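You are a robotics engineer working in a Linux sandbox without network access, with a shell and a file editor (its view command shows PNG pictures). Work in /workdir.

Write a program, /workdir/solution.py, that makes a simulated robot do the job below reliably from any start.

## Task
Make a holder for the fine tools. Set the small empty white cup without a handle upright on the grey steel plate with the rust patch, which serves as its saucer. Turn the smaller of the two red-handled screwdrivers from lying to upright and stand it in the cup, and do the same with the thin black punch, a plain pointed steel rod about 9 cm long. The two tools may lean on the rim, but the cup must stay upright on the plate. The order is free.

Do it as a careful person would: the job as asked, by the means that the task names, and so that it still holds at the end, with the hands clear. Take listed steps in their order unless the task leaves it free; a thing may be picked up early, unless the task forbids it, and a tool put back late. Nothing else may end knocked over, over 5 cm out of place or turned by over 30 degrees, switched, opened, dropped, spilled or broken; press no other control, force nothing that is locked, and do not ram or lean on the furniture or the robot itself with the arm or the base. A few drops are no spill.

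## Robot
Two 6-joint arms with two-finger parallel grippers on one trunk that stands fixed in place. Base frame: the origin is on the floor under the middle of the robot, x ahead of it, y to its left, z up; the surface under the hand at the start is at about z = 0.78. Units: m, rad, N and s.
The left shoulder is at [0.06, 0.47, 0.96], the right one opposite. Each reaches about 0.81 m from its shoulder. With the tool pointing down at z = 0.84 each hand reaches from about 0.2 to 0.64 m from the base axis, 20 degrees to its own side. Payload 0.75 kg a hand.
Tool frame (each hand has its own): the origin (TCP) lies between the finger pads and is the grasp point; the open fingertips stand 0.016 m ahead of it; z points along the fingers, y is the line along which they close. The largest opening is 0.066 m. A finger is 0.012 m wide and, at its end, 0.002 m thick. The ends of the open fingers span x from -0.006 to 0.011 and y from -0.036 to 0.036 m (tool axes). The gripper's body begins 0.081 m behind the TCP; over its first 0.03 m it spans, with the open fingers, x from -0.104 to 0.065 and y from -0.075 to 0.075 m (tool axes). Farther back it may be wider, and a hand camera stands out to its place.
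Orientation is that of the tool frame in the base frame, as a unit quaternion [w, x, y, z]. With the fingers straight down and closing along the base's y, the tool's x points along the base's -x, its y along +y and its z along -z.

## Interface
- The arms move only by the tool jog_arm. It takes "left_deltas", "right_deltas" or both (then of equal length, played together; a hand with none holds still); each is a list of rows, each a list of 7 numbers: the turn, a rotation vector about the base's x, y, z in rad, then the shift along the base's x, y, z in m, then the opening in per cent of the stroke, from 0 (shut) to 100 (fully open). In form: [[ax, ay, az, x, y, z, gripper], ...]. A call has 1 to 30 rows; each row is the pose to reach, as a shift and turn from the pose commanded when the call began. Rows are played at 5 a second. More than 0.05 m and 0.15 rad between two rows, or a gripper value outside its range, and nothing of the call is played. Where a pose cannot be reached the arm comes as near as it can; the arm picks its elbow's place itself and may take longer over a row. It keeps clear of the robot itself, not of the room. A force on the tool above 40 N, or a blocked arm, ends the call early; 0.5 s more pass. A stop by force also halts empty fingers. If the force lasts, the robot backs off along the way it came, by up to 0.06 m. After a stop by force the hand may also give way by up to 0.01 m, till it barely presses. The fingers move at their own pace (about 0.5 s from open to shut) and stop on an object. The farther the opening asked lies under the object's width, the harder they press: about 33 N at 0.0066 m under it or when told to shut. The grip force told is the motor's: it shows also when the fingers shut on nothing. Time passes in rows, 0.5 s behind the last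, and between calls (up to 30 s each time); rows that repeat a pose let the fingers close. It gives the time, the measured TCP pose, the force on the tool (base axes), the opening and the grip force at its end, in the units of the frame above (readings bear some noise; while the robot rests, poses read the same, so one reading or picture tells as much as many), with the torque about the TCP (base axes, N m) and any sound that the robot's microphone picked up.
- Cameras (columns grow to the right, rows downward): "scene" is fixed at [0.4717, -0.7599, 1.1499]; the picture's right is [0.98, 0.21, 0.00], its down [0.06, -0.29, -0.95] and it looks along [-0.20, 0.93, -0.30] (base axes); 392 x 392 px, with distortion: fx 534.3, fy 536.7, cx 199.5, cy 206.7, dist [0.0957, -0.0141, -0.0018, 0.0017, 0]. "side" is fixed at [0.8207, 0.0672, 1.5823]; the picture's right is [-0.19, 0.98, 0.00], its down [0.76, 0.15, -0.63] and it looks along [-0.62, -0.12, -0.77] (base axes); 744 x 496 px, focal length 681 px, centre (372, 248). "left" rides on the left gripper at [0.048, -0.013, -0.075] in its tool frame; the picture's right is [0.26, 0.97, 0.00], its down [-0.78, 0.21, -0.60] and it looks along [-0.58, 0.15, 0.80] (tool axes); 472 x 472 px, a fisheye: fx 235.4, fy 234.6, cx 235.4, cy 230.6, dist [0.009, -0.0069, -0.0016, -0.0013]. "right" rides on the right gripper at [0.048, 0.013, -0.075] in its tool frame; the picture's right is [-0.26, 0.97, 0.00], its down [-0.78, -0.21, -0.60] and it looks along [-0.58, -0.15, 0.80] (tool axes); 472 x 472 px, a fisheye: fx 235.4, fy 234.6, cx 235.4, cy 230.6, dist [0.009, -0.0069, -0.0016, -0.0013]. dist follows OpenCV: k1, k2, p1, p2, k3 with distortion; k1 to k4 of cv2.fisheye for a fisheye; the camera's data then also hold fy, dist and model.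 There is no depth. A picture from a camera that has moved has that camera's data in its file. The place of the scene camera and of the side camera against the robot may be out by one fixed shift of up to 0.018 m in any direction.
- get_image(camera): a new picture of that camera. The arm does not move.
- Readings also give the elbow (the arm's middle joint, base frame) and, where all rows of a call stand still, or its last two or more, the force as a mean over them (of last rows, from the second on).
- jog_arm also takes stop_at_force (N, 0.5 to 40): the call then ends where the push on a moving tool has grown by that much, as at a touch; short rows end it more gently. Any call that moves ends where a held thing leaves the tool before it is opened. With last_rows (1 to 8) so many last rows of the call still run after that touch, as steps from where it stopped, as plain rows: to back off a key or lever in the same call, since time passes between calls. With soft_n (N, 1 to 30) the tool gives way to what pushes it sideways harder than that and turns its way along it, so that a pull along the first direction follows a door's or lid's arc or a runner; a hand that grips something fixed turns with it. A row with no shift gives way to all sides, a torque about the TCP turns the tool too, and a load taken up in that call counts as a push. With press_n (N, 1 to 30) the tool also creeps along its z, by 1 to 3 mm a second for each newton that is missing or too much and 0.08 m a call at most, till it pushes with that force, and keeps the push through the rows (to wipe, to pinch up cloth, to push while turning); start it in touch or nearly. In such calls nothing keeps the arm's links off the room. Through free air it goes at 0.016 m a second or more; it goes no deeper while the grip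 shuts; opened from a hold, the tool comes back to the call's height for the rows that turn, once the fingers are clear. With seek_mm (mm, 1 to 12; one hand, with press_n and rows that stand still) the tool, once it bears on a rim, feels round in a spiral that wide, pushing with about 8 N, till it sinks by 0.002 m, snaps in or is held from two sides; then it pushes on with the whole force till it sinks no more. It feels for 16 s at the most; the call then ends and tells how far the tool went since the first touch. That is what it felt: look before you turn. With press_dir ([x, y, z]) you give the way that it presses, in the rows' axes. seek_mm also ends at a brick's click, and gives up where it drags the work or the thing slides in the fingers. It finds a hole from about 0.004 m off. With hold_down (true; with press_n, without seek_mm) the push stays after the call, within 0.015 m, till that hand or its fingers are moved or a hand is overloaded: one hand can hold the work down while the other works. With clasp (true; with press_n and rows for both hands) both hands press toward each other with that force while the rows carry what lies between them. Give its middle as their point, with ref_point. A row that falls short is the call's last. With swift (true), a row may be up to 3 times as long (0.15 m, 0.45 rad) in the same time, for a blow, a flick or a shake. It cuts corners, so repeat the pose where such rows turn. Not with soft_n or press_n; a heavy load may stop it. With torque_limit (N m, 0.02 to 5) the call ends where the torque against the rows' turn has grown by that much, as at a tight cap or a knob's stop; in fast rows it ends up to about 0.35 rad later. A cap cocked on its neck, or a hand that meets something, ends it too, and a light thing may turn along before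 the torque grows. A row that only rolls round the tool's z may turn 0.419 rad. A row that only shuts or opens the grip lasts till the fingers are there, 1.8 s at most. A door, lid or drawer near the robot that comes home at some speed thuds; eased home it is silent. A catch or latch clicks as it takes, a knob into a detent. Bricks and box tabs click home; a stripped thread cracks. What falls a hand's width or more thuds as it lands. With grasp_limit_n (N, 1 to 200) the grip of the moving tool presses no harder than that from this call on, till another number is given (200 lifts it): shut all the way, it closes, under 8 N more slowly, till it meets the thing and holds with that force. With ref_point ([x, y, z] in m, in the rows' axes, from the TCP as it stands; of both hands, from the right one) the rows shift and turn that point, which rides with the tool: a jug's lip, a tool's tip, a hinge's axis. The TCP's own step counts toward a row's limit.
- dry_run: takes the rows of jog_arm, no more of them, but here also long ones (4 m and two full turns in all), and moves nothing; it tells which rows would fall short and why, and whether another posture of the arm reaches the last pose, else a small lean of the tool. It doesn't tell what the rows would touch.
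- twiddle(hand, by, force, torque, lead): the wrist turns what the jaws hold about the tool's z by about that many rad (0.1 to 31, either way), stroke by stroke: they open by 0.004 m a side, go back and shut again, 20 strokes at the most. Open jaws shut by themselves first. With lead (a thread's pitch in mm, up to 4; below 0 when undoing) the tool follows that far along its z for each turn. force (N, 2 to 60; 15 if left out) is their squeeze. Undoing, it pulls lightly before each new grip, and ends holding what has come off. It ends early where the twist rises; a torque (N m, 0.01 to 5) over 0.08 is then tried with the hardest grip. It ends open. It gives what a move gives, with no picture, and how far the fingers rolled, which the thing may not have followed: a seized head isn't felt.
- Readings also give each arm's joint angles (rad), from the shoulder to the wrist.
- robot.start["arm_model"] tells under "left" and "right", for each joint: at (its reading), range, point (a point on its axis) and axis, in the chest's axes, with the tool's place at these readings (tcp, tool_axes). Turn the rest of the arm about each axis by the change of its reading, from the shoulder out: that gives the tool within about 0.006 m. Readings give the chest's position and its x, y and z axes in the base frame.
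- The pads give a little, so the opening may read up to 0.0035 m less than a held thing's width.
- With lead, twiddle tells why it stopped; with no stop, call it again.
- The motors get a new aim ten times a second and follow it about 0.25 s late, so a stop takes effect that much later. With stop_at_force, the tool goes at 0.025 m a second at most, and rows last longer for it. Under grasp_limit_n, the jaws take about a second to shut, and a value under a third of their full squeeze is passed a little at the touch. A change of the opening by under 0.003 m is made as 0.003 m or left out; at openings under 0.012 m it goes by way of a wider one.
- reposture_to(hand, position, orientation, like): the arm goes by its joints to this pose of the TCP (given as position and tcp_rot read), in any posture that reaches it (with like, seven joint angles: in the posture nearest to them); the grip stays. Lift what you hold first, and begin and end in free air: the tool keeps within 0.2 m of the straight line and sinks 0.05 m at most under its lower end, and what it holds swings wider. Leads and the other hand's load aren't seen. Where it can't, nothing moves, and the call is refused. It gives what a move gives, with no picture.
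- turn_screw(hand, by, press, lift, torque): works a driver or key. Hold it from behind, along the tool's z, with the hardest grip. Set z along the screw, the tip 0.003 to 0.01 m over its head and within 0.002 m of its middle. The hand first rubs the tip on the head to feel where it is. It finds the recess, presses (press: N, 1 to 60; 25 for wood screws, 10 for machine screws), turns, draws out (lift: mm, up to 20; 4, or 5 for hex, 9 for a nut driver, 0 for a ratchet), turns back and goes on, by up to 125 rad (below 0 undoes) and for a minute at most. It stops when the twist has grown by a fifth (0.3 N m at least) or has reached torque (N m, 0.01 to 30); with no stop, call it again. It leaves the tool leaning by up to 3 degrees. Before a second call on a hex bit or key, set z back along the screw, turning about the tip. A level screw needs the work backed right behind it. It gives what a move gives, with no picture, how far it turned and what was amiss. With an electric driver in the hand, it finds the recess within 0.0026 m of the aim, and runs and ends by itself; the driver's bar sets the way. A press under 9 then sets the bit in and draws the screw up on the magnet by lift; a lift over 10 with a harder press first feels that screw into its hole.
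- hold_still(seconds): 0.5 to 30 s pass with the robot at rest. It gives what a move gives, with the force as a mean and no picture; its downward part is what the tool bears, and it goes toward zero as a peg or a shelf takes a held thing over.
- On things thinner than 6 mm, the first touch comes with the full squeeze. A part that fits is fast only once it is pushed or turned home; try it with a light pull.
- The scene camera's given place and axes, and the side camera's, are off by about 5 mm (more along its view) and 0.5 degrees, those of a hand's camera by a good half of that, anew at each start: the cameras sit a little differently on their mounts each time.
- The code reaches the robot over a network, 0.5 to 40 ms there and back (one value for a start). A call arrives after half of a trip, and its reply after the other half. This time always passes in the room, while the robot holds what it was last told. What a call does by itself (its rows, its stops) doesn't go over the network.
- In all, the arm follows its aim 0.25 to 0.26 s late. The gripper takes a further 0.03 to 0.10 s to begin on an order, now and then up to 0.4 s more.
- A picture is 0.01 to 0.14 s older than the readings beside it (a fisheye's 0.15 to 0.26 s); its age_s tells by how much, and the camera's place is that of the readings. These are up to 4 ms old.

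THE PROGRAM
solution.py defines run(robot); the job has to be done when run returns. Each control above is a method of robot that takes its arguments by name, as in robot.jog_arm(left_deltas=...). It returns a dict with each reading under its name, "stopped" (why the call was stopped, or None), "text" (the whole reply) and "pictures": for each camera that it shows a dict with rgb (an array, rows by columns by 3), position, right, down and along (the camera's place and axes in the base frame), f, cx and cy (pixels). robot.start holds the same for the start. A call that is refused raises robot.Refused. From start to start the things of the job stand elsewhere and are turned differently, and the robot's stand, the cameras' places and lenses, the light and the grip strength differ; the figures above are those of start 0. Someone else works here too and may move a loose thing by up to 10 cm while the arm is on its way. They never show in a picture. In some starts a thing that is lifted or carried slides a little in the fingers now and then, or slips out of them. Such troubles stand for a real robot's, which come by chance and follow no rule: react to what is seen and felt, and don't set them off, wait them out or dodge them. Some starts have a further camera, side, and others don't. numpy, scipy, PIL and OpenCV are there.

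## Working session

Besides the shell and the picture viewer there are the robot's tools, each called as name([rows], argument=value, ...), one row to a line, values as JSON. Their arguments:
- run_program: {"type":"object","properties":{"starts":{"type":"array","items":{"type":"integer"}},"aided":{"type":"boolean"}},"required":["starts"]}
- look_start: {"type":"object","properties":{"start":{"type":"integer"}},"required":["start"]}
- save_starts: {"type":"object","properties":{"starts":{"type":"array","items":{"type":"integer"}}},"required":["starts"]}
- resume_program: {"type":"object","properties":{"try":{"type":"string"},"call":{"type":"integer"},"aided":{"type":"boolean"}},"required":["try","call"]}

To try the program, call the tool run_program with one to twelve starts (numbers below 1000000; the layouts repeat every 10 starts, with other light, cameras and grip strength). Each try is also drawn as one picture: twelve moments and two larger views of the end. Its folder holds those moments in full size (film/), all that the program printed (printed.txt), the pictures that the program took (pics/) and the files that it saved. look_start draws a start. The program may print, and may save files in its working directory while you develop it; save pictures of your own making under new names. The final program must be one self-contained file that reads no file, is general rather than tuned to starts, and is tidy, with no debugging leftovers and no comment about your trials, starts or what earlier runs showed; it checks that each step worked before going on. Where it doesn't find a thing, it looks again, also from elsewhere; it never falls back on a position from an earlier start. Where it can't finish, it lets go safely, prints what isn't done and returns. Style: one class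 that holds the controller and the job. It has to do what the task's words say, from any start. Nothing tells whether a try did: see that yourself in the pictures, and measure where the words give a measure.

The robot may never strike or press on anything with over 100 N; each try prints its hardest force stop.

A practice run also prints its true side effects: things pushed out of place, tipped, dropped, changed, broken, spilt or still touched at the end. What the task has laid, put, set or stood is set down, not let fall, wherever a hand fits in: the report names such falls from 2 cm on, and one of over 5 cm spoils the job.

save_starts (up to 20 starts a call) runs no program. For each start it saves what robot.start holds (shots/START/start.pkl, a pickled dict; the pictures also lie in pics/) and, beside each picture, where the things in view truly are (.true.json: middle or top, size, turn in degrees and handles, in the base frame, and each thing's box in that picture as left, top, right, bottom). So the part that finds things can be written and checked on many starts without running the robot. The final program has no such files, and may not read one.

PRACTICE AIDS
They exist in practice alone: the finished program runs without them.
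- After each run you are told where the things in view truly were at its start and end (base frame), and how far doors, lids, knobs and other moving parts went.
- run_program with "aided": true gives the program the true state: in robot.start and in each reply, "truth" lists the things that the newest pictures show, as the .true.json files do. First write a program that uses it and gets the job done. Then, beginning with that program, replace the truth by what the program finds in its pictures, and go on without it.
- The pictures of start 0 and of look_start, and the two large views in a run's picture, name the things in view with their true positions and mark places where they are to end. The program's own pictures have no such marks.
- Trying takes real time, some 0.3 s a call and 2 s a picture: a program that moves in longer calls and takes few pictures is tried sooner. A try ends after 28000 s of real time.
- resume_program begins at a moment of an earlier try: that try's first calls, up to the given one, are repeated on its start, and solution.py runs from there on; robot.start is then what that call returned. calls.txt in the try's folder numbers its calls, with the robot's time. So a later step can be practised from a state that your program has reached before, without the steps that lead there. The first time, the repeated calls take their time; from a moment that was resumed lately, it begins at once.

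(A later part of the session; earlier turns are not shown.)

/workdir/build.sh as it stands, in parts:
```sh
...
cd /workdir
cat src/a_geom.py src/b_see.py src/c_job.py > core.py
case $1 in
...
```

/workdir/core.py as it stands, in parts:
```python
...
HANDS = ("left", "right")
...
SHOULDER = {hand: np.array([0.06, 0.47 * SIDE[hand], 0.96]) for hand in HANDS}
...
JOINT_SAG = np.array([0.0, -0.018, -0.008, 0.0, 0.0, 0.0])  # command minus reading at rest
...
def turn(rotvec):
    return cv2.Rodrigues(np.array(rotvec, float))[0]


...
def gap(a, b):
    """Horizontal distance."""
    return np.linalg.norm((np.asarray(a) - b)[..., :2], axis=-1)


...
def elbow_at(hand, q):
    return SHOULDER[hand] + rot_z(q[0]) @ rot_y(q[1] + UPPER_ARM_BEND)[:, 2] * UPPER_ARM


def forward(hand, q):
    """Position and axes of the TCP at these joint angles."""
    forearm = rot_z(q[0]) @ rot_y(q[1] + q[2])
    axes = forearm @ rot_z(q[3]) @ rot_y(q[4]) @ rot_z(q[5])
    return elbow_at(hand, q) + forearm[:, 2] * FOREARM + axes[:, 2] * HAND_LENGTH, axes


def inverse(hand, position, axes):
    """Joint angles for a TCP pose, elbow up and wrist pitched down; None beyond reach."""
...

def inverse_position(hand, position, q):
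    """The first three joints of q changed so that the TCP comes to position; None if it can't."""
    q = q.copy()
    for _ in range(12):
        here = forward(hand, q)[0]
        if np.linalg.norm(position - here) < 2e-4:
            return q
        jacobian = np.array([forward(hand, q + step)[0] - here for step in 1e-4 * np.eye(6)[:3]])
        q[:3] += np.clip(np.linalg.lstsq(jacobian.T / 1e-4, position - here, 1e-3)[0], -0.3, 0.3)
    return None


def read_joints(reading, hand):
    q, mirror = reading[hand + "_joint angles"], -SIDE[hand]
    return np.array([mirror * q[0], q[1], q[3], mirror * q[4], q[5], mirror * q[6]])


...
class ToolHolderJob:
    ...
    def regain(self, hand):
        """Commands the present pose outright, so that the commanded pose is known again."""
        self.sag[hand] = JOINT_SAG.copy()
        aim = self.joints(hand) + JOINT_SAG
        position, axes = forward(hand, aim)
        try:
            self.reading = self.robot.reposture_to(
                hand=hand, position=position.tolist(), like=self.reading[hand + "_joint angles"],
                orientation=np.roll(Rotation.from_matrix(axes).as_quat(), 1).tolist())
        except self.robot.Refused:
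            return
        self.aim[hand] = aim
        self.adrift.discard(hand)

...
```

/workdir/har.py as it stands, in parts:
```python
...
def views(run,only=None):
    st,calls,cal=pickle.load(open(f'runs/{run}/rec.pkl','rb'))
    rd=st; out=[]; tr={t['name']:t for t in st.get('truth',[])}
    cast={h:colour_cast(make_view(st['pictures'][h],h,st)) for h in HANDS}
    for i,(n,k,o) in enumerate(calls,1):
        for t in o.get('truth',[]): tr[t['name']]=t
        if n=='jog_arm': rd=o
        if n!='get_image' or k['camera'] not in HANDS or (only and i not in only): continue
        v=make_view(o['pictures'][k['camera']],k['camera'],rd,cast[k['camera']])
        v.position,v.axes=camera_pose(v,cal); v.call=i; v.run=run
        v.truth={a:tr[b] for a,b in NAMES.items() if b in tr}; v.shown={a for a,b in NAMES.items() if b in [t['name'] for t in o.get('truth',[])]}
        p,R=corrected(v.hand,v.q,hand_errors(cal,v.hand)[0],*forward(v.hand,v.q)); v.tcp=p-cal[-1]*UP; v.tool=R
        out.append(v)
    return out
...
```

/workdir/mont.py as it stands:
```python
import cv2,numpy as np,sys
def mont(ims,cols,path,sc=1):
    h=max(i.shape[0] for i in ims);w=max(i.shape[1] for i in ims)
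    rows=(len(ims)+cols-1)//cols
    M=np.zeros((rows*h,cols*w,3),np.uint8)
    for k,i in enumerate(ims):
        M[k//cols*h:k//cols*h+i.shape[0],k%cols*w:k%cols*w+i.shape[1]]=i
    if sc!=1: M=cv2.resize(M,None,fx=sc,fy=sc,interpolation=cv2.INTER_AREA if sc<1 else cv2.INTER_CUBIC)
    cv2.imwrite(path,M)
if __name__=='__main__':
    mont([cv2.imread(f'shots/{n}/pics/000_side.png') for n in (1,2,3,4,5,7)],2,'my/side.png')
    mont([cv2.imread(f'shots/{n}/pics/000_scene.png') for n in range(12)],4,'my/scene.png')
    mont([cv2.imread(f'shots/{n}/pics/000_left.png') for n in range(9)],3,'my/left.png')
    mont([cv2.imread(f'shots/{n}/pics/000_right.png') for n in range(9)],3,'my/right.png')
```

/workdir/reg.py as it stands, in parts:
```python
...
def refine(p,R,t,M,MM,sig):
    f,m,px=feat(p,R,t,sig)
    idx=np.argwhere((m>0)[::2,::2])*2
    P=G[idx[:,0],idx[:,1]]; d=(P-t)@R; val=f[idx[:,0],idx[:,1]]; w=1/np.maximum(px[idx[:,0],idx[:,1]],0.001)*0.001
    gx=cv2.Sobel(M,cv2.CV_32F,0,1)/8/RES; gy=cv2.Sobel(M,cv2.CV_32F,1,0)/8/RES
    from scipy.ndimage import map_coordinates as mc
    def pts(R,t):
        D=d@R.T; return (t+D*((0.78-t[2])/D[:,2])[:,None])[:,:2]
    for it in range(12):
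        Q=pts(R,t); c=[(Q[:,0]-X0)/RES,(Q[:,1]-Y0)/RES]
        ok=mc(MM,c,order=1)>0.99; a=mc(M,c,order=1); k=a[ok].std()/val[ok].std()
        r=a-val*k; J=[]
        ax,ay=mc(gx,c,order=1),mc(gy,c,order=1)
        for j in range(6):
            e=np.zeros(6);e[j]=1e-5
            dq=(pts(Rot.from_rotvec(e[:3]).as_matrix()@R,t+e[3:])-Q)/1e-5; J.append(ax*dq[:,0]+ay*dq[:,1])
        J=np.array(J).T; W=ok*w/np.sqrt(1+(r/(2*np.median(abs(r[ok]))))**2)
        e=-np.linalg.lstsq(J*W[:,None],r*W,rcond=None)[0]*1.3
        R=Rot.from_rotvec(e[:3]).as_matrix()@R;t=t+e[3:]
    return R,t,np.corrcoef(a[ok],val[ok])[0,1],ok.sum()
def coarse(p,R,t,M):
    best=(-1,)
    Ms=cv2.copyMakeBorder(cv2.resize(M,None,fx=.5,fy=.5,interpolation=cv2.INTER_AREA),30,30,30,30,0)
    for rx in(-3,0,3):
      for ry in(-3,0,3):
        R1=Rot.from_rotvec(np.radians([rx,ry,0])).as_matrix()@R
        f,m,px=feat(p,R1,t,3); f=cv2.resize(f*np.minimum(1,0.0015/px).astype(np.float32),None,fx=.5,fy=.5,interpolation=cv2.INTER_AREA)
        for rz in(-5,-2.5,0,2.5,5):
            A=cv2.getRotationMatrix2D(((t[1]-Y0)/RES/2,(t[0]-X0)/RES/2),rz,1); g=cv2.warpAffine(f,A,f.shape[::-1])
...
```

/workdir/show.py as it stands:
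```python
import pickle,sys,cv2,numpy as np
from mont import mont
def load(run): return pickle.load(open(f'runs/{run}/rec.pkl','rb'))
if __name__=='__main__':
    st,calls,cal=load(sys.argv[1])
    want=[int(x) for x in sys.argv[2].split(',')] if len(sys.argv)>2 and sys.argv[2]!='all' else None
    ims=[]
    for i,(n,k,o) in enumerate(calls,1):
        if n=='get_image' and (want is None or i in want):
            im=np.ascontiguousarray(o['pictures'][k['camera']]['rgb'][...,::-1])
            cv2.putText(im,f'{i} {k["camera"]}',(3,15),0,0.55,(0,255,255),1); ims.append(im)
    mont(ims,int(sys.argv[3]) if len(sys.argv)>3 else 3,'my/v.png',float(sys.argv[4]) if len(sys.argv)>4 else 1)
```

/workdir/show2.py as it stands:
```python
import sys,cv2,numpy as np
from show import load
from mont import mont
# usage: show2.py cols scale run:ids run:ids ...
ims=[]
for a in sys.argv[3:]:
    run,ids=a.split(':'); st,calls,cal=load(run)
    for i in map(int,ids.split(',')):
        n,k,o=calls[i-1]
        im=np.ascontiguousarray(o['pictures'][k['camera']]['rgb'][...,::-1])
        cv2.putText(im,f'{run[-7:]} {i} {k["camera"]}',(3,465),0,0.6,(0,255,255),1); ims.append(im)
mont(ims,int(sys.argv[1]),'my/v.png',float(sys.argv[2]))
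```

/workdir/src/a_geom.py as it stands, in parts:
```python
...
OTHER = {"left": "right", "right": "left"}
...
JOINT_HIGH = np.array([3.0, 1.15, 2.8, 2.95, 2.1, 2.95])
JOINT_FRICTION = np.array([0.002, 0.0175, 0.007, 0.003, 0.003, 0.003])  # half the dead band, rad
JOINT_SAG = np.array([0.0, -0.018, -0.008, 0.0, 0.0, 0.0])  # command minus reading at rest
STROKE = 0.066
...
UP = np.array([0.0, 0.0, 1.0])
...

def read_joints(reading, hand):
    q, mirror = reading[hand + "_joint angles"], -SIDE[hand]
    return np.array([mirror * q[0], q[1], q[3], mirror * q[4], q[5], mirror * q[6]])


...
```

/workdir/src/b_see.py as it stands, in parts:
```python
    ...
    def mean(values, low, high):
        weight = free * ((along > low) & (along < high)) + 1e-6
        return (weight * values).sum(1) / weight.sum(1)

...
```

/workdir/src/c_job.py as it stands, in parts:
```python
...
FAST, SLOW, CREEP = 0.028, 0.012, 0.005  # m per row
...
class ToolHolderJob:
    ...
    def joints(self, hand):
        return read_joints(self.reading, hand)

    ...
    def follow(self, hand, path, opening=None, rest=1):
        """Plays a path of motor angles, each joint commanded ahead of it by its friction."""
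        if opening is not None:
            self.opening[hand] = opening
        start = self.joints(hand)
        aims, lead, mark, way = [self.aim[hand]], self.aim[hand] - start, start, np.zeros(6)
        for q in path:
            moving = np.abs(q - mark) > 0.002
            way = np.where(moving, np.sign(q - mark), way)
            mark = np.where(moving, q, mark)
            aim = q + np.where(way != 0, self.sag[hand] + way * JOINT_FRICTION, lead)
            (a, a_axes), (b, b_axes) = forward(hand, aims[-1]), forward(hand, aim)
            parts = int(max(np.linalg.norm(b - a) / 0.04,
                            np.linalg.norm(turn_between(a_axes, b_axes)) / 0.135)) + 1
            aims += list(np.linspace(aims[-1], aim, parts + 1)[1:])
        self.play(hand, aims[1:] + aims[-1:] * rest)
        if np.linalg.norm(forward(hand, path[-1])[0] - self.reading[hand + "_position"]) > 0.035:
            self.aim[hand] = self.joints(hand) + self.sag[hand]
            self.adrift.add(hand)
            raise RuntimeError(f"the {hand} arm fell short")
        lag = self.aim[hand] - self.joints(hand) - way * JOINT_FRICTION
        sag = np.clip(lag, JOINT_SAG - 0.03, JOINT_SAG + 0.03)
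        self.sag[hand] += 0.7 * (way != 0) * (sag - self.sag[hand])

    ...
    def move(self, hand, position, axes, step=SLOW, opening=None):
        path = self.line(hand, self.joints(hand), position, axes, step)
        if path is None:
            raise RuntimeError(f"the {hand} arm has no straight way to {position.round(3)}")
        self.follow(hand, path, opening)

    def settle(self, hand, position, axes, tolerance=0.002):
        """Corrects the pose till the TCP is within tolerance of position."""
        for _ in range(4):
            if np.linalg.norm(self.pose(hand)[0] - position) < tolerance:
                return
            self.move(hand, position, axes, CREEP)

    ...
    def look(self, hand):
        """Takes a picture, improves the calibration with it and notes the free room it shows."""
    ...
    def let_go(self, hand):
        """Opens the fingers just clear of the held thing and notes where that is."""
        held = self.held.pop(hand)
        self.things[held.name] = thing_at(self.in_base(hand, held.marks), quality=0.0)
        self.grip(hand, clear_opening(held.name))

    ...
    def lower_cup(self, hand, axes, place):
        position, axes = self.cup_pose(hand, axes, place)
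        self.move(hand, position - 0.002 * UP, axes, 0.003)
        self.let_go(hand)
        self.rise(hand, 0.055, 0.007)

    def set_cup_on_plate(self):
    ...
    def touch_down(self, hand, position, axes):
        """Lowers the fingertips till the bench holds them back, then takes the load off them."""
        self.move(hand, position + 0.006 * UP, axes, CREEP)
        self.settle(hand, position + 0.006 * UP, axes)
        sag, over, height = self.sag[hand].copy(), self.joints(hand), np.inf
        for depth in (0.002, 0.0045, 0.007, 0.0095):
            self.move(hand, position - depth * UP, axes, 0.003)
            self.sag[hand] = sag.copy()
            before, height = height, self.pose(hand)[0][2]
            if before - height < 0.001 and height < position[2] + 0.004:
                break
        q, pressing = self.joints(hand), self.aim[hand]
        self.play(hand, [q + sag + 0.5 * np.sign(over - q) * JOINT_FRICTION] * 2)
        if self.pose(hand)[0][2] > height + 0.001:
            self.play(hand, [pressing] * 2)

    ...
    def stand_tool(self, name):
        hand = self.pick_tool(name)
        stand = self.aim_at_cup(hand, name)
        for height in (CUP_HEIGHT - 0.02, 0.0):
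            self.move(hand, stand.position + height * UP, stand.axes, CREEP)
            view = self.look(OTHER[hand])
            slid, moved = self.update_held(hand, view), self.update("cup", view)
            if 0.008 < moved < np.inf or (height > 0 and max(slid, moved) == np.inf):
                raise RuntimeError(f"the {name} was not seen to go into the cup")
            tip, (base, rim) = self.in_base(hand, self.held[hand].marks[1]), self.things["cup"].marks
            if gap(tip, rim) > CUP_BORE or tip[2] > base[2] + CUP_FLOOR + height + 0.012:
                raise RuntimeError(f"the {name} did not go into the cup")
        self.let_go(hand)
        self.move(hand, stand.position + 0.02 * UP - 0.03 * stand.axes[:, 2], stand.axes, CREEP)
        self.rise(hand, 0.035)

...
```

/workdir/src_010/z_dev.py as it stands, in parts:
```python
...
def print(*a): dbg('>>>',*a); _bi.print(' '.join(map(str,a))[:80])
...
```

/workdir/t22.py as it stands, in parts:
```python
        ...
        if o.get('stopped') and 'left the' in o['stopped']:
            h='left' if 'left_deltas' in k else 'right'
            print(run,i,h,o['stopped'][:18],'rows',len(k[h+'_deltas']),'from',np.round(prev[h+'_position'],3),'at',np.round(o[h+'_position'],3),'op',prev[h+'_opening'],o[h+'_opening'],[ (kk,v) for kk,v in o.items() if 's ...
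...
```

```bash
cd /workdir && grep -E "^(9[7-9]|10[0-4]|13[6-9]|14[0-8]|18[0-9]|22[0-9]) (move|travel|look)" runs/010_start6/dbg.txt | cut -c1-150; grep -E "find_standing" runs/010_start6/dbg.txt | cut -c1-150; python3 show2.py 4 0.9 010_start6:101,103,145,147,186,188,228,230
```

```text
97 move left [ 0.351 -0.186  0.977] err [ 0.1  0.9 -9.2] [0.6 0.4 0.2] F [17.7, -27.4, -4.0] t 213.8
98 move left [ 0.351 -0.186  0.977] err [ 0.1  1.5 -4.9] [0.6 0.4 0.1] F [-0.6, -0.5, -8.2] t 214.9
99 move left [ 0.351 -0.186  0.977] err [0.1 1.3 0.7] [ 0.1 -0.1 -0.1] F [-2.2, 1.4, -7.2] t 216.1
100 travel right [ 0.253 -0.225  1.027] err [-1.4  0.9 -3.3] [-0.7  0.8 -0.5] F [0.4, -0.5, 6.5] t 219.4
101 look ('right',) ties 108 dz -0.1 op 0.0658
102 move left [ 0.351 -0.186  0.931] err [ 1.6 -1.2 11.8] [-1.3 -0.9  0. ] F [3.7, -3.5, 5.7] t 223.5
103 look ('right',) ties 111 dz -0.1 op 0.0658
137 move left [ 0.34  -0.183  0.972] err [-0.2 -0.2 -4.2] [ 0.4  0.2 -0.1] F [-0.1, 1.9, -7.8] t 307.0
138 move left [ 0.34  -0.183  0.972] err [-0.2 -0.5 -1. ] [ 0.1  0.1 -0.1] F [0.1, 0.4, -8.1] t 307.9
139 travel right [ 0.295 -0.294  1.048] err [-0.2 -0.5 -4.2] [-0.8  0.5 -0.3] F [-1.1, -2.3, 5.6] t 311.2
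140 look ('right',) ties 135 dz -0.1 op 0.0658
141 travel left [ 0.341 -0.174  0.975] err [-1.3 -2.3  1.8] [-0.1  0.  -0.1] F [4.4, -26.1, -4.7] t 313.9
142 move left [ 0.341 -0.174  0.975] err [ 0.1 -0.   1.2] [-0.1  0.1 -0.1] F [4.7, -27.8, -5.3] t 314.9
143 look ('right',) ties 138 dz -0.1 op 0.0658
144 move left [ 0.341 -0.174  0.929] err [0.6 1.1 7.5] [-0.7  0.   0.2] F [0.9, -4.9, 4.8] t 319.1
145 look ('right',) ties 141 dz -0.1 op 0.0658
146 move left [ 0.341 -0.174  0.879] err [ 0.9 -1.7 12.2] [-1.2 -0.8 -0.4] F [-4.5, 12.3, 8.5] t 323.9
147 look ('right',) ties 144 dz -0.1 op 0.0658
181 move left [ 0.349 -0.181  0.975] err [-1.6  1.  -3.9] [ 0.5  0.2 -0.1] F [4.1, -17.4, -6.1] t 410.1
182 move left [ 0.349 -0.181  0.975] err [-0.   0.9  0.1] [-0.1  0.   0.1] F [-1.2, 0.5, -7.1] t 411.1
183 travel right [ 0.331 -0.283  1.027] err [ 1.2 -2.5 -5. ] [-0.7  0.3 -0.3] F [-0.3, -1.7, 5.8] t 414.3
184 look ('right',) ties 168 dz 0.1 op 0.0658
185 move left [ 0.349 -0.181  0.929] err [ 2.  -1.3  9.4] [-0.7 -0.4  0.1] F [0.8, -5.2, 4.1] t 418.7
186 look ('right',) ties 171 dz 0.1 op 0.0658
187 move left [ 0.349 -0.181  0.879] err [ 0.5 -0.6 10.5] [-0.5 -0.3 -0.2] F [-5.1, 18.7, 9.6] t 423.6
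188 look ('right',) ties 174 dz 0.0 op 0.0658
222 move left [ 0.353 -0.171  0.972] err [ 0.2  0.9 -2.3] [-0.  -0.  -0.4] F [0.8, -4.7, -7.5] t 515.6
223 move left [ 0.353 -0.171  0.972] err [ 0.7 -0.   2. ] [-0.4 -0.1 -0.3] F [1.1, -0.8, -7.1] t 516.5
224 move left [ 0.353 -0.171  0.972] err [ 0.8 -0.5 -0. ] [ 0.3 -0.2  0.2] F [12.9, -16.6, -4.3] t 517.4
225 travel right [ 0.273 -0.219  1.004] err [-2.9 -0.4 -4.8] [-0.4  0.9 -0. ] F [0.5, -0.2, 6.7] t 520.5
226 look ('right',) ties 198 dz 0.0 op 0.0658
227 move left [ 0.353 -0.171  0.926] err [-0.1  0.   4.5] [-0.3 -0.3  0.5] F [3.1, -3.0, 5.7] t 525.3
228 look ('right',) ties 201 dz 0.1 op 0.0658
229 move left [ 0.353 -0.171  0.876] err [-0.1 -0.7  0.1] [ 0.2 -0.1  0.2] F [-11.9, 18.9, 6.2] t 530.3
      find_standing_tool ['punch'] (0.95, [[0.3394, -0.1846, 0.8774], [0.3369, -0.1838, 0.7914]])
      find_standing_tool ['punch'] (0.96, [[0.3364, -0.1837, 0.8761], [0.3372, -0.1838, 0.7901]])
      find_standing_tool ['punch'] (0.98, [[0.3403, -0.1853, 0.8774], [0.3373, -0.1851, 0.7914]])
      find_standing_tool ['punch'] (0.98, [[0.3384, -0.1844, 0.876], [0.3372, -0.1839, 0.79]])
      find_standing_tool ['punch'] (0.52, [[0.3311, -0.1747, 0.8663], [0.3519, -0.2096, 0.7905]])
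      find_standing_tool ['screwdriver'] (0.79, [[0.3393, -0.1694, 0.8776], [0.3466, -0.1801, 0.7905]])
```

View /workdir/my/v.png

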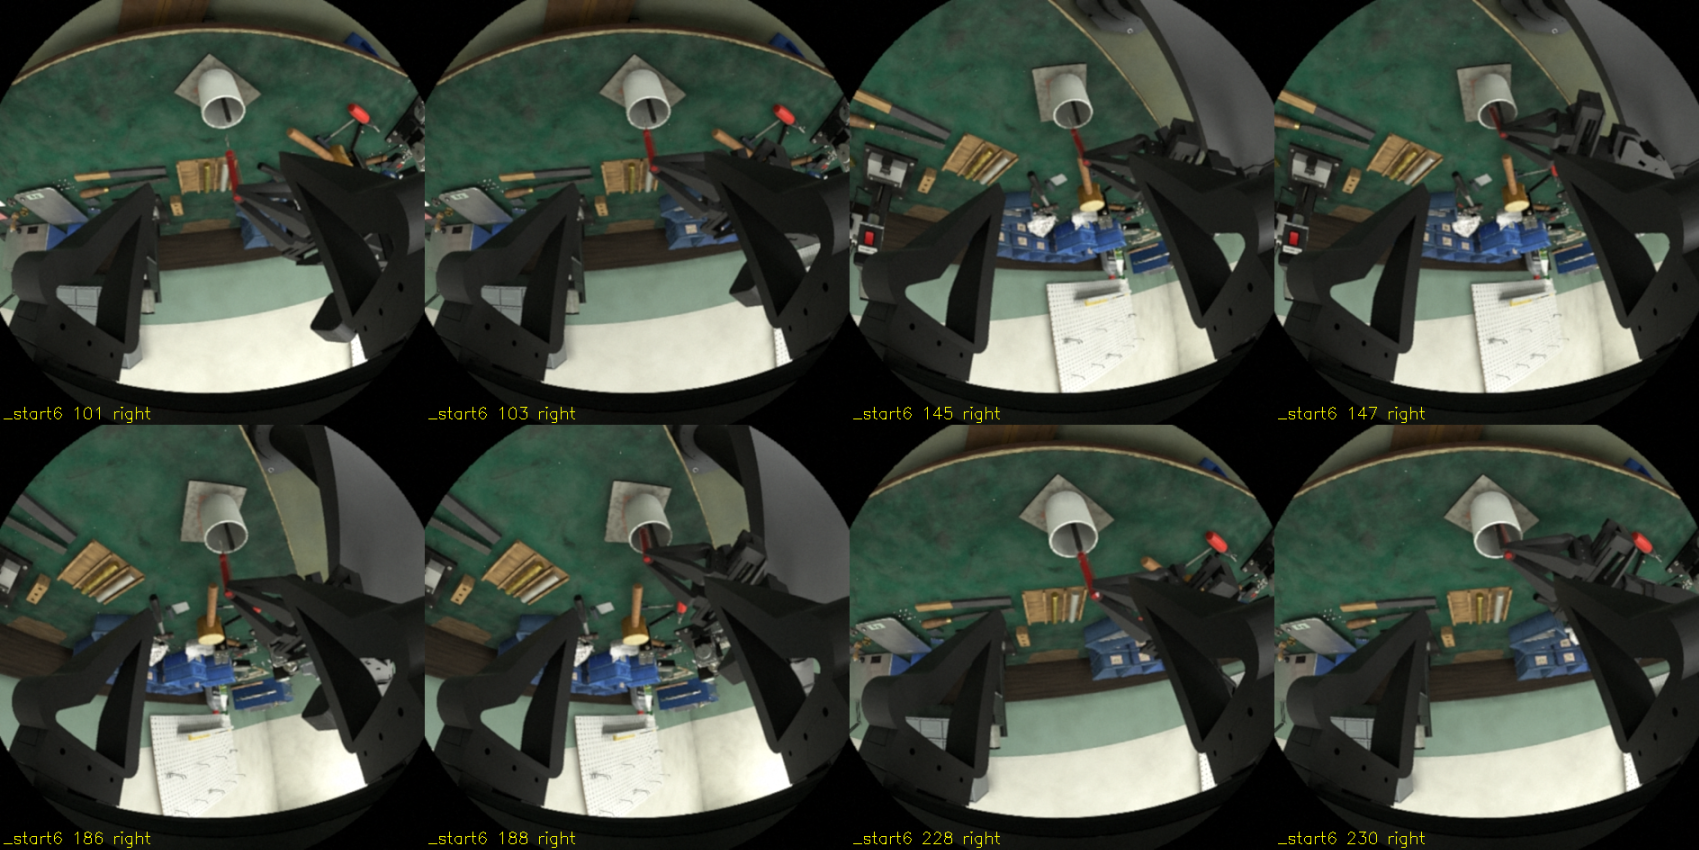

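```bash
cd /workdir && grep -E ">>>|approach|grip|hover|update_held|find_held_tool|aim_at|!!|move left" runs/010_start4/dbg.txt | awk '/approach punch/{f=1} f' | cut -c1-190 | head -90
```

```text
45 approach punch ('right', 1, 0) 1.8695
50 grip ('right', 0.0) 0.0056 30.0
  !! 52 jog_arm ['stopped in row 8 (right hand): the held thing left the tool; the commanded pose is now the measured one']
>>> stand_tool: the right arm stopped in row 8 (right hand): the held thing left the tool; the commanded pose is now the measured one
54 grip ('right', 0.021) 0.0211 0.0
77 approach punch ('right', 1, 0) 1.8499
82 grip ('right', 0.0) 0.0056 29.9
  !! 84 jog_arm ['stopped in row 9 (right hand): the held thing left the tool; the commanded pose is now the measured one']
>>> stand_tool: the right arm stopped in row 9 (right hand): the held thing left the tool; the commanded pose is now the measured one
86 grip ('right', 0.021) 0.0211 0.1
114 move left [0.409 0.048 0.813] err [ 0.3 -1.2 -0.8] [ 0.1  0.3 -0. ] F [5.0, -5.5, 6.5] t 248.2
115 approach punch ('left', 1, 10) 7.684
116 move left [0.409 0.047 0.803] err [ 0.4  0.8 -2.8] [ 0.1 -0.1  0.2] F [7.0, -7.8, 4.2] t 250.9
117 move left [0.409 0.047 0.803] err [ 0.5  0.  -0.4] [ 0. -0. -0.] F [-7.4, 9.3, 1.8] t 251.8
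118 move left [0.409 0.047 0.795] err [0.7 0.5 3. ] [-0.2 -0.2 -0. ] F [9.0, -8.5, 9.4] t 253.1
119 move left [0.409 0.047 0.792] err [0.6 0.2 5.5] [-0.2 -0.1 -0.1] F [-23.1, 26.2, 7.8] t 254.2
121 grip ('left', 0.0) 0.0056 30.2
126 move left [ 0.489 -0.144  0.955] err [ 0.5  0.9 -2.1] [-0.1  0.8  0.3] F [-13.1, 21.3, 5.7] t 273.6
127 move left [ 0.489 -0.144  0.955] err [ 0.1 -0.  -0.5] [ 0.5 -0.2  0.1] F [-12.3, 20.2, 6.0] t 274.5
127 hover ('left', 'punch') 15 4.575 tilt 84.0
      find_held_tool [] (1.0, [[-0.0068, 0.0, 0.0138], [0.0777, 0.0006, 0.0299]])
129 update_held punch 0.0014 mid [ 0.5042 -0.1552  0.9175] truth [0.504, -0.156, 0.918] d [-0.2 -0.8  0.5]
129 aim_at_cup ('left', 'punch') 4.575 foot [ 0.0017 -0.0026  0.0168]
130 move left [ 0.489 -0.144  0.923] err [-0.9 -1.   2.6] [-0.2 -0.4 -0.1] F [4.3, -5.7, 4.7] t 281.4
      find_held_tool [] (0.96, [[-0.0067, 0.0, 0.0138], [0.0779, 0.0006, 0.0294]])
131 update_held punch 0.0005 mid [ 0.5028 -0.1561  0.8879] truth [0.503, -0.157, 0.889] d [ 0.2 -0.9  1.1]
132 move left [ 0.489 -0.144  0.873] err [-1.8 -1.4 -1.2] [-0.  -0.2 -0.5] F [-13.3, 20.3, 9.9] t 285.9
      find_held_tool [] (0.86, [[-0.0067, 0.0, 0.0138], [0.0779, 0.0006, 0.0294]])
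133 update_held punch 0.0 mid [ 0.5017 -0.1565  0.8341] truth [0.502, -0.157, 0.835] d [ 0.3 -0.5  0.9]
134 grip ('left', 0.021) 0.0205 0.0
135 move left [ 0.466 -0.125  0.896] err [-0.8 -0.4 -7.7] [ 0.5  0.5 -0.1] F [13.9, -24.1, -9.4] t 292.1
148 move left [0.416 0.176 0.813] err [ 0.   0.9 -2.6] [ 0.2 -0.1  0.1] F [3.1, -4.2, 6.0] t 328.3
150 move left [0.416 0.176 0.813] err [-2.1  0.1 -3.5] [0.2 0.3 0.1] F [5.3, -6.4, -7.6] t 330.8
151 move left [0.416 0.176 0.813] err [ 0.1 -1.9 -1.2] [-0.1  0.1 -0.2] F [-3.2, 3.3, -8.6] t 331.7
152 move left [0.416 0.176 0.813] err [-1.2  0.4 -0.8] [-0.  -0.   0.1] F [8.8, -11.0, -7.3] t 332.6
152 approach screwdriver ('left', 1, 20) 8.5096
153 move left [0.416 0.176 0.803] err [-0.3 -0.1  2.1] [-0.  -0.1 -0. ] F [-0.4, -0.8, 4.4] t 333.7
154 move left [0.416 0.176 0.803] err [0.2 0.2 0.3] [ 0.1 -0.2 -0.1] F [-12.4, 12.9, 4.5] t 334.6
155 move left [0.416 0.176 0.795] err [-0.   0.1  2.6] [-0.1 -0.3  0.2] F [-1.1, -0.8, 9.5] t 335.9
156 move left [0.416 0.176 0.793] err [ 0.5 -0.1  5.1] [-0.1 -0.2  0. ] F [-10.9, 10.7, 11.3] t 337.1
158 grip ('left', 0.0) 0.0105 29.9
163 move left [ 0.497 -0.132  0.971] err [ 0.3 -0.4 -0.9] [ 0.2 -0.  -0.1] F [0.8, -3.1, -4.4] t 361.1
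163 hover ('left', 'screwdriver') 15 8.0275 tilt 80.0
      find_held_tool [] (0.96, [[-0.0056, 0.0013, 0.0075], [0.0575, 0.0006, 0.0689]])
165 update_held screwdriver 0.0338 mid [ 0.5243 -0.153   0.9404] truth [0.525, -0.155, 0.941] d [ 0.7 -2.   0.6]
>>> stand_tool: the left hand can't stand the screwdriver as it holds it
170 grip ('left', 0.026000000000000002) 0.0264 0.0
187 move left [0.348 0.178 0.813] err [ 0.   0.6 -0.4] [-0.1 -0.  -0.1] F [1.7, -4.4, 7.2] t 435.1
188 approach screwdriver ('left', 1, 20) 8.4343
189 move left [0.348 0.178 0.803] err [-0.   0.5 -0.7] [-0.1 -0.   0.1] F [0.8, -2.0, 5.3] t 438.1
190 move left [0.348 0.178 0.795] err [0.7 0.4 2.5] [-0.  -0.1  0.2] F [-5.7, 5.2, 12.2] t 439.4
191 move left [0.348 0.178 0.793] err [0.8 0.3 5. ] [-0.  -0.2  0.1] F [-8.1, 7.6, 20.4] t 440.5
193 grip ('left', 0.0) 0.0105 30.5
199 move left [ 0.497 -0.132  0.97 ] err [ 0.3 -0.7 -7.5] [ 0.6  0.2 -0.2] F [2.5, -7.0, -7.1] t 467.0
200 move left [ 0.497 -0.132  0.97 ] err [ 0.9  0.6 -3.2] [ 0.2  0.3 -0. ] F [15.1, -21.3, -10.2] t 468.1
201 move left [ 0.497 -0.132  0.97 ] err [ 1.6  1.4 -2.2] [ 0.3 -0.   0.2] F [12.3, -16.7, -10.3] t 469.0
202 move left [ 0.497 -0.132  0.97 ] err [1.2 0.4 0.3] [-0.  -0.  -0.1] F [13.8, -21.7, -9.5] t 469.9
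202 hover ('left', 'screwdriver') 15 8.0553 tilt 80.0
      find_held_tool [] (0.96, [[-0.0078, 0.0001, 0.0091], [0.071, 0.0008, 0.0483]])
204 update_held screwdriver 0.0086 mid [ 0.5157 -0.1458  0.9355] truth [0.515, -0.146, 0.936] d [-0.7 -0.2  0.5]
205 hover ('left', 'screwdriver', [15]) 15 8.9714 tilt 74.0
      find_held_tool [] (0.98, [[-0.0078, 0.0001, 0.0091], [0.0712, 0.0008, 0.048]])
206 update_held screwdriver 0.0004 mid [ 0.5124 -0.1441  0.9336] truth [0.512, -0.145, 0.934] d [-0.4 -0.9  0.4]
206 aim_at_cup ('left', 'screwdriver') 8.9714 foot [0.0136 0.0063 0.0324]
207 move left [ 0.498 -0.134  0.926] err [ 1.6 -0.1 11.5] [-0.4 -0.4  0.1] F [0.3, -1.3, 3.4] t 482.3
      find_held_tool [] (0.99, [[-0.0077, 0.0001, 0.009], [0.0707, 0.0008, 0.0489]])
208 update_held screwdriver 0.0011 mid [ 0.5146 -0.1456  0.899 ] truth [0.514, -0.146, 0.9] d [-0.6 -0.4  1. ]
>>> stand_tool: the screwdriver did not go into the cup
213 grip ('left', 0.026000000000000002) 0.0264 0.1
228 move left [0.404 0.159 0.813] err [-0.4  0.6 -0.1] [0.2 0.3 0.1] F [1.9, -2.6, 5.4] t 546.1
229 approach screwdriver ('left', 1, 10) 8.6743
230 move left [0.404 0.159 0.803] err [ 0.2 -0.   0.1] [-0.  0. -0.] F [3.6, -4.5, 6.5] t 549.3
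231 move left [0.404 0.159 0.795] err [0.4 0.  2.8] [-0.1  0.  -0.1] F [1.9, 1.0, 13.4] t 550.6
232 move left [0.404 0.159 0.792] err [ 0.8 -0.2  5.3] [-0.3 -0.1 -0. ] F [3.8, -0.9, 16.7] t 551.7
234 grip ('left', 0.0) 0.0109 29.8
239 move left [ 0.495 -0.134  0.973] err [-0.6 -1.8 -4.4] [ 0.6  0.3 -0.1] F [-4.3, 6.6, -6.0] t 573.0
240 move left [ 0.495 -0.134  0.973] err [-1.3 -2.  -5.2] [ 0.2  0.5 -0.4] F [13.8, -21.9, -6.9] t 573.9
241 move left [ 0.495 -0.134  0.973] err [-0.4  0.3 -5.3] [ 0.3  0.5 -0.4] F [14.7, -22.1, -8.5] t 575.1
242 move left [ 0.495 -0.134  0.973] err [ 1.3  2.2 -3.7] [0.5 0.4 0.4] F [2.1, -0.1, -7.6] t 576.2
242 hover ('left', 'screwdriver') 15 7.1318 tilt 84.0
      find_held_tool [] (0.97, [[-0.0051, -0.0003, 0.0114], [0.0806, 0.001, 0.0314]])
244 update_held screwdriver 0.0046 mid [ 0.5094 -0.1423  0.9327] truth [0.509, -0.143, 0.933] d [-0.4 -0.7  0.3]
246 move left [ 0.497 -0.133  0.972] err [0.2 0.4 5. ] [-0.6 -0.4 -0.1] F [3.3, -5.1, 4.6] t 584.3
247 move left [ 0.497 -0.133  0.972] err [ 0.8  0.8 -0.6] [-0.1 -0.1  0. ] F [-10.6, 14.9, 2.8] t 585.4
247 hover ('left', 'screwdriver', [15]) 15 7.622 tilt 87.0
      find_held_tool [] (0.96, [[-0.0051, -0.0003, 0.0114], [0.0806, 0.001, 0.0314]])
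248 update_held screwdriver 0.0 mid [ 0.5129 -0.144   0.9326] truth [0.512, -0.145, 0.933] d [-0.9 -1.   0.4]
248 aim_at_cup ('left', 'screwdriver') 7.622 foot [0.0143 0.0068 0.0313]
249 move left [ 0.497 -0.133  0.926] err [ 1.3  2.  -3. ] [0.1 0.2 0.3] F [-12.9, 18.8, 7.9] t 590.3
      find_held_tool [] (0.96, [[-0.0051, -0.0003, 0.0114], [0.0805, 0.001, 0.0317]])
```

```bash
cd /workdir && cat > t29.py <<'E'
from har import *
D=[]
for run in [r for r in sorted(os.listdir('runs')) if r.startswith(('009','010'))]:
    st,calls,cal=pickle.load(open(f'runs/{run}/rec.pkl','rb'))
    aim={h:read_joints(st,h)+JOINT_SAG for h in HANDS}; prev=st
    for n,k,o in calls:
        if n=='reposture_to' or (n=='jog_arm' and o['stopped']): break
        if n!='jog_arm': continue
        h='left' if 'left_deltas' in k else 'right'; rows=np.array(k[h+'_deltas'])
        p,R=forward(h,aim[h]); A=[inverse(h,p+r[3:6],turn(r[:3])@R) for r in rows]
        if any(a is None for a in A): break
        A=np.array([aim[h]]+A); aim[h]=A[-1]; q=read_joints(o,h); q0=read_joints(prev,h); prev=o
        if np.abs(A[-1]-A[-2]).max()>1e-6 or o[h+'_position'][2]<0.815: continue
        d=A[-1]-A[max(-len(A),-5)]
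        mono=np.array([np.all(np.diff(A[-5:,j])*np.sign(d[j])>=-1e-6) for j in range(6)])
        way=np.sign(d)*(np.abs(d)>0.012)*mono*(np.abs(q-q0)>0.01)
        el=elbow_at(h,q); p,R=forward(h,q); mid=p-0.1*R[:,2]
        D.append((run,h,way,A[-1]-q,gap(mid,SHOULDER[h]),gap(mid,el),np.abs(d)))
import matplotlib; matplotlib.use('Agg'); import matplotlib.pyplot as plt
fig,ax=plt.subplots(2,3,figsize=(15,8))
for j,a in enumerate(ax.ravel()):
    for s,c in ((1,'r'),(-1,'b')):
        S=[d for d in D if d[2][j]==s]; x=np.array([d[5 if j==2 else 4] for d in S]); y=np.array([d[3][j] for d in S])*1000
        a.plot(x,y,c+'.',ms=3); f=np.polyfit(x,y,1); print(j,s,len(S),f.round(1),(y-np.polyval(f,x)).std().round(1))
    a.grid(); a.set_title(str(j))
plt.tight_layout(); plt.savefig('my/v.png',dpi=80)
E
python3 t29.py
```

```text
Traceback (most recent call last):
  File "/workdir/t29.py", line 19, in <module>
    import matplotlib; matplotlib.use('Agg'); import matplotlib.pyplot as plt
    ^^^^^^^^^^^^^^^^^
ModuleNotFoundError: No module named 'matplotlib'
```

```bash
cd /workdir && python3 - <<'E'
s=open('t29.py').read()
s=s[:s.index('import matplotlib')]+'''
for j in range(6):
    for lo,hi in ((0,.35),(.35,.45),(.45,.55),(.55,.62),(.62,.8)) if j in (1,2) else ((0,1),):
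        o=[]
        for s in (1,-1):
            y=np.array([d[3][j] for d in D if d[2][j]==s and lo<d[4]<=hi])*1000
            o+=[len(y),y.mean().round(1),y.std().round(1)] if len(y) else [0,0,0]
        print(j,lo,hi,*o,'| sag',round((o[1]+o[4])/2,1),'fric',round((o[1]-o[4])/2,1))
for run in sorted({d[0] for d in D}):
  o=[]
  for h in HANDS:
    m=[np.mean([d[3][1] for d in D if d[2][1]==s and d[:2]==(run,h)] or [np.nan])*1000 for s in (1,-1)]
    o+=[h,round((m[0]+m[1])/2,1),round((m[0]-m[1])/2,1)]
  print(run,*o)
'''
open('t29.py','w').write(s)
E
python3 t29.py
```

```text
0 0 1 210 2.5 4.6 179 -5.0 5.6 | sag -1.2 fric 3.8
1 0 0.35 24 -5.8 4.9 110 -23.2 6.8 | sag -14.5 fric 8.7
1 0.35 0.45 103 -5.9 5.1 65 -42.0 6.0 | sag -24.0 fric 18.0
1 0.45 0.55 167 -7.5 6.1 94 -48.6 5.3 | sag -28.0 fric 20.6
1 0.55 0.62 38 -7.9 5.8 31 -53.0 3.7 | sag -30.4 fric 22.6
1 0.62 0.8 14 -2.7 6.3 6 -49.5 3.3 | sag -26.1 fric 23.4
2 0 0.35 95 -3.4 6.0 25 -15.3 4.5 | sag -9.4 fric 6.0
2 0.35 0.45 94 0.7 5.0 79 -12.8 5.4 | sag -6.1 fric 6.8
2 0.45 0.55 93 1.6 6.3 139 -14.6 8.4 | sag -6.5 fric 8.1
2 0.55 0.62 23 1.5 5.4 33 -15.0 8.4 | sag -6.8 fric 8.2
2 0.62 0.8 9 -3.7 8.3 8 -16.6 7.5 | sag -10.2 fric 6.5
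3 0 1 233 5.7 8.5 205 -1.6 7.1 | sag 2.0 fric 3.6
4 0 1 312 5.0 5.8 320 -4.3 6.4 | sag 0.4 fric 4.6
5 0 1 287 2.9 6.0 295 -5.8 7.7 | sag -1.4 fric 4.4
009_start0 left -20.0 13.2 right -27.8 16.9
009_start11 left -20.0 15.3 right -26.5 18.0
009_start12 left -22.3 15.8 right -24.5 20.2
009_start2 left -21.2 16.1 right -24.1 21.3
009_start6 left -15.1 16.6 right -23.9 15.8
009_start8 left -18.2 16.4 right -26.1 16.5
010_start0 left -20.1 13.0 right -27.0 17.0
010_start1 left -20.5 16.6 right -27.8 17.5
010_start3 left -17.8 15.1 right -24.7 12.9
010_start4 left -17.6 14.4 right -31.1 16.8
010_start5 left -24.4 14.9 right -20.7 14.7
010_start6 left -18.8 18.2 right -21.1 13.2
010_start7 left -20.6 16.2 right -23.7 16.0
010_start9 left -18.6 17.4 right -25.5 17.2
```

```bash
cd /workdir && python3 - <<'E'
p='src/a_geom.py'; s=open(p).read()
s=s.replace('''JOINT_FRICTION = np.array([0.002, 0.0175, 0.007, 0.003, 0.003, 0.003])  # half the dead band, rad
''','''JOINT_FRICTION = np.array([3.5, 11.5, 7.5, 3.5, 4.0, 4.0]) / 1000  # half the dead band, rad
''')
s=s.replace('''def read_joints(reading, hand):''','''def friction(hand, q, way):
    """How far commands have to lead joints that move that way.  Lifting a far hand takes more."""
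    reach = min(gap(forward(hand, q)[0], SHOULDER[hand]), 0.55)
    return way * JOINT_FRICTION + np.eye(6)[1] * (way[1] - 1) * 0.042 * (reach - 0.27)


def read_joints(reading, hand):''')
open(p,'w').write(s)
p='src/c_job.py'; s=open(p).read()
s=s.replace("self.sag[hand] + way * JOINT_FRICTION, lead)","self.sag[hand] + friction(hand, q, way), lead)")
s=s.replace("lag = self.aim[hand] - self.joints(hand) - way * JOINT_FRICTION","lag = self.aim[hand] - self.joints(hand) - friction(hand, path[-1], way)")
s=s.replace("[q + sag + 0.5 * np.sign(over - q) * JOINT_FRICTION] * 2","[q + sag + friction(hand, q, 0.4 * np.sign(over - q))] * 2")
s=s.replace('''        self.move(hand, position - 0.002 * UP, axes, 0.003)
        self.let_go(hand)
''','''        self.move(hand, position - 0.002 * UP, axes, 0.003)
        self.settle(hand, position - 0.001 * UP, axes, 0.004)
        self.let_go(hand)
''')
s=s.replace('''            self.move(hand, stand.position + height * UP, stand.axes, CREEP)
            view = self.look(OTHER[hand])
''','''            self.move(hand, stand.position + (height + 0.002) * UP, stand.axes, CREEP)
            self.settle(hand, stand.position + height * UP, stand.axes, 0.004)
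            view = self.look(OTHER[hand])
''')
open(p,'w').write(s)
E
./build.sh dev; cat t22.py t25.py | head -70
```

```text
import pickle,sys,os,numpy as np
for run in sorted(os.listdir('runs')):
    if not run.startswith(tuple(sys.argv[1:])): continue
    st,calls,cal=pickle.load(open(f'runs/{run}/rec.pkl','rb'))
    prev=st
    for i,(n,k,o) in enumerate(calls,1):
        if n=='get_image': continue
        if o.get('stopped') and 'left the' in o['stopped']:
            h='left' if 'left_deltas' in k else 'right'
            print(run,i,h,o['stopped'][:18],'rows',len(k[h+'_deltas']),'from',np.round(prev[h+'_position'],3),'at',np.round(o[h+'_position'],3),'op',prev[h+'_opening'],o[h+'_opening'],[ (kk,v) for kk,v in o.items() if 'sound' in kk or 'heard' in kk])
        prev=o
# offline: plan the carry at each tool grasp of a run and plot it
from har import *
from t23 import job_at
import sys,re
ims=[]
for run in sys.argv[1:]:
    L=open(f'runs/{run}/dbg.txt').read().split('\n'); V=views(run); done=set()
    for i,l in enumerate(L):
        m=re.match(r"(\d+) update (punch|screwdriver) 0",l)
        if not m or 'grip' not in L[i-4] or m.group(2) in done: continue
        c,name=int(m.group(1)),m.group(2); done.add(name); hand=re.search(r"'(\w+)'",L[i-4]).group(1)
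        j,calls=job_at(run,c,V)
        g=lambda key:(lambda x:eval(x[x.index('('):])[1])([x for x in L[:i] if key in x and '0.015' in x and '(0.' in x][-1])
        j.things={'cup':thing_at(g('find_cup')),name:thing_at(g("find_lying_tool ['"+name)),'plate':thing_at(g('find_plate'),axes=np.eye(3))}
        j.note_clear(gap(j.room,j.things['plate'].marks[0])<0.05)
        j.take(hand,name); j.seen_mat |= segment_distance(bench_grid(ROOM_CELL, BENCH_Z),*j.things[name].marks) < 0.012
        P=[]; j.follow=lambda h,path,*a,**k:P.extend(path); j.settle=lambda *a:None
        t=time.time(); st=j.hover(hand,name); t=time.time()-t
        sc=900; im=np.zeros((51*9,108*9,3),np.uint8)
        im[:]=cv2.resize(np.where(j.seen_mat[...,None],(40,90,40),(70,70,70)).astype(np.uint8)[:51,:108],None,fx=9,fy=9,interpolation=cv2.INTER_NEAREST)
        px=lambda p:(int((p[1]+0.605)*sc),int((p[0]-0.185)*sc))
        cv2.circle(im,px(j.things['cup'].marks[1]),int(0.027*sc),(255,255,255),1); zs=[]
        for q in P:
            at,R=j.pose_at(hand,q); mk=at+j.held[hand].marks@R.T; low=min(mk[:,2].min(),at[2]-0.016)-BENCH_Z; zs.append(int(low*1000))
            col=cv2.applyColorMap(np.uint8([[min(low*2000,255)]]),cv2.COLORMAP_JET)[0,0].tolist()
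            cv2.line(im,px(mk[0]),px(mk[1]),col,1); cv2.circle(im,px(mk[0]),2,col,-1)
        d=np.abs(np.diff(P,axis=0)).max()
        print(run,name,hand,'cpu %.1f'%t,'rows',len(P),'maxdq %.2f'%d,zs[::2]); ims.append(im[::-1,::-1][100:,150:850])
mont(ims,2,'my/v.png',1)
```

```bash
cd /workdir && cat > t30.py <<'E'
from har import *
import sys
for run in sorted(os.listdir('runs')):
    if not run.startswith(tuple(sys.argv[1:])): continue
    st,calls,cal=pickle.load(open(f'runs/{run}/rec.pkl','rb'))
    prev=st; tr={}; tg=None
    for i,(n,k,o) in enumerate(calls,1):
        for t in o.get('truth',[]): tr[t['name']]=t
        if n=='get_image': continue
        if n=='jog_arm':
            h='left' if 'left_deltas' in k else 'right'
            if k[h+'_deltas'][-1][6]==0 and prev[h+'_opening']>o[h+'_opening']+0.005: tg=(o['t'],np.array(o[h+'_position']),o[h+'_opening'])
        if o.get('stopped') and 'left the' in o['stopped']:
            name='centre punch' if tg[2]<0.008 else 'small screwdriver' if tg[2]<0.02 else 'soap cup'
            after=[t for c in calls[i:i+8] for t in c[2].get('truth',[]) if t['name']==name]
            b=tr[name]; a=after[-1] if after else None
            print(run,i,h[0],name[-6:],'dt %.1f'%(o['t']-tg[0]),'hand moved',(1000*(np.array(o[h+'_position'])-tg[1])).round(),'tool moved',a and ((1000*(np.array(a['centre'])-b['centre'])).round(),a['yaw']-b['yaw']))
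        prev=o
E
python3 t30.py 007 008 009 010
```

```text
007_start12 60 r  punch dt 0.0 hand moved [0. 0. 0.] tool moved (array([0., 0., 0.]), 0.0)
007_start12 77 l  punch dt 0.0 hand moved [0. 0. 0.] tool moved (array([0., 0., 0.]), 0.0)
007_start12 102 l  punch dt 0.0 hand moved [0. 0. 0.] tool moved (array([0., 0., 0.]), 0.0)
007_start6 57 l  punch dt 0.0 hand moved [0. 0. 0.] tool moved (array([0., 0., 0.]), 0.0)
008_start0 55 r  punch dt 0.0 hand moved [0. 0. 0.] tool moved (array([0., 0., 0.]), 0.0)
008_start0 83 r  punch dt 0.0 hand moved [0. 0. 0.] tool moved (array([0., 0., 0.]), 0.0)
008_start0 112 l  punch dt 0.0 hand moved [0. 0. 0.] tool moved (array([0., 0., 0.]), 0.0)
008_start0 235 l  punch dt 0.0 hand moved [0. 0. 0.] tool moved (array([0., 0., 0.]), 0.0)
008_start8 121 r  punch dt 0.0 hand moved [0. 0. 0.] tool moved (array([0., 0., 0.]), 0.0)
009_start0 74 r  punch dt 0.0 hand moved [0. 0. 0.] tool moved (array([0., 0., 0.]), 0.0)
009_start0 109 l  punch dt 0.0 hand moved [0. 0. 0.] tool moved (array([0., 0., 0.]), 0.0)
009_start2 51 r  punch dt 0.0 hand moved [0. 0. 0.] tool moved (array([0., 0., 0.]), 0.0)
009_start6 59 l  punch dt 0.0 hand moved [0. 0. 0.] tool moved (array([0., 0., 0.]), 0.0)
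010_start4 52 r  punch dt 0.0 hand moved [0. 0. 0.] tool moved (array([0., 0., 0.]), 0.0)
010_start4 84 r  punch dt 0.0 hand moved [0. 0. 0.] tool moved (array([0., 0., 0.]), 0.0)
010_start7 58 l  punch dt 0.0 hand moved [0. 0. 0.] tool moved (array([0., 0., 0.]), 0.0)
```

```bash
cd /workdir && sed -i "s/if k\[h+'_deltas'\]\[-1\]\[6\]==0 and/if not o['stopped'] and k[h+'_deltas'][-1][6]==0 and/; s/for c in calls\[i:i+8\] for t/for c in calls[i:i+14] if c[0]=='get_image' for t/; s/a=after\[-1\]/a=after[0]/" t30.py && python3 t30.py 007 008 009 010
```

```text
007_start12 60 r  punch dt 3.3 hand moved [-2. -1. 30.] tool moved (array([0., 0., 0.]), 0.0)
007_start12 77 l driver dt 3.2 hand moved [-1.  0. 33.] tool moved (array([0., 0., 0.]), 0.0)
007_start12 102 l driver dt 3.4 hand moved [-2.  1. 32.] tool moved (array([0., 0., 0.]), 0.0)
007_start6 57 l  punch dt 3.0 hand moved [ 1. -1. 35.] tool moved (array([0., 0., 0.]), 0.0)
008_start0 55 r  punch dt 4.8 hand moved [ -1.  -2. 159.] tool moved (array([0., 0., 0.]), 0.0)
008_start0 83 r  punch dt 5.4 hand moved [ 12.  -0. 164.] tool moved (array([0., 0., 0.]), 0.0)
008_start0 112 l  punch dt 3.3 hand moved [ 0.  1. 29.] tool moved (array([0., 0., 0.]), 0.0)
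008_start0 235 l  punch dt 6.1 hand moved [  0.  -6. 164.] tool moved (array([0., 0., 0.]), 0.0)
008_start8 121 r  punch dt 3.8 hand moved [-0. -2. 29.] tool moved (array([0., 0., 0.]), 0.0)
009_start0 74 r  punch dt 4.6 hand moved [ -4.  -3. 127.] tool moved (array([0., 0., 0.]), 0.0)
009_start0 109 l  punch dt 5.4 hand moved [ -3.   0. 160.] tool moved (array([0., 0., 0.]), 0.0)
009_start2 51 r  punch dt 3.1 hand moved [-1.  1. 23.] tool moved (array([0., 0., 0.]), 0.0)
009_start6 59 l  punch dt 4.9 hand moved [  6. -14.  83.] tool moved (array([0., 0., 0.]), 0.0)
010_start4 52 r  punch dt 3.8 hand moved [11. 13. 30.] tool moved (array([0., 0., 0.]), 0.0)
010_start4 84 r  punch dt 4.1 hand moved [19. 24. 29.] tool moved (array([0., 0., 0.]), 0.0)
010_start7 58 l  punch dt 11.8 hand moved [  36. -163.   46.] tool moved (array([0., 0., 0.]), 0.0)
```

```bash
cd /workdir && sed -i "s/o\[h+'_opening'\])$/o[h+'_opening'],dict(tr))/; s/b=tr\[name\]/b=tg[3][name]/" t30.py && python3 t30.py 007 008 009 010 | sed 's/array//'
```

```text
007_start12 60 r  punch dt 3.3 hand moved [-2. -1. 30.] tool moved (([-2., -3., -1.]), 0.0)
007_start12 77 l driver dt 3.2 hand moved [-1.  0. 33.] tool moved (([-6., -4.,  0.]), 0.0)
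007_start12 102 l driver dt 3.4 hand moved [-2.  1. 32.] tool moved (([-1., -6.,  0.]), 2.0)
007_start6 57 l  punch dt 3.0 hand moved [ 1. -1. 35.] tool moved (([ 0.,  2., -1.]), 1.0)
008_start0 55 r  punch dt 4.8 hand moved [ -1.  -2. 159.] tool moved (([-47.,  -5.,  -2.]), -236.0)
008_start0 83 r  punch dt 5.4 hand moved [ 12.  -0. 164.] tool moved (([ 3., -6., -1.]), 174.0)
008_start0 112 l  punch dt 3.3 hand moved [ 0.  1. 29.] tool moved (([ 1.,  4., -1.]), 0.0)
008_start0 235 l  punch dt 6.1 hand moved [  0.  -6. 164.] tool moved (([-14.,  -2.,  -1.]), -199.0)
008_start8 121 r  punch dt 3.8 hand moved [-0. -2. 29.] tool moved (([-7.,  0., -1.]), 0.0)
009_start0 74 r  punch dt 4.6 hand moved [ -4.  -3. 127.] tool moved (([-21.,  15.,  -1.]), -3.0)
009_start0 109 l  punch dt 5.4 hand moved [ -3.   0. 160.] tool moved (([-237.,   46., -602.]), -304.0)
009_start2 51 r  punch dt 3.1 hand moved [-1.  1. 23.] tool moved (([-1., -1., -1.]), 0.0)
009_start6 59 l  punch dt 4.9 hand moved [  6. -14.  83.] tool moved (([-13.,  37.,  -1.]), -9.0)
010_start4 52 r  punch dt 3.8 hand moved [11. 13. 30.] tool moved (([ 3., -3., -1.]), 1.0)
010_start4 84 r  punch dt 4.1 hand moved [19. 24. 29.] tool moved (([11.,  5., -1.]), 3.0)
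010_start7 58 l  punch dt 11.8 hand moved [  36. -163.   46.] tool moved (([  50., -134.,   -1.]), 69.0)
```

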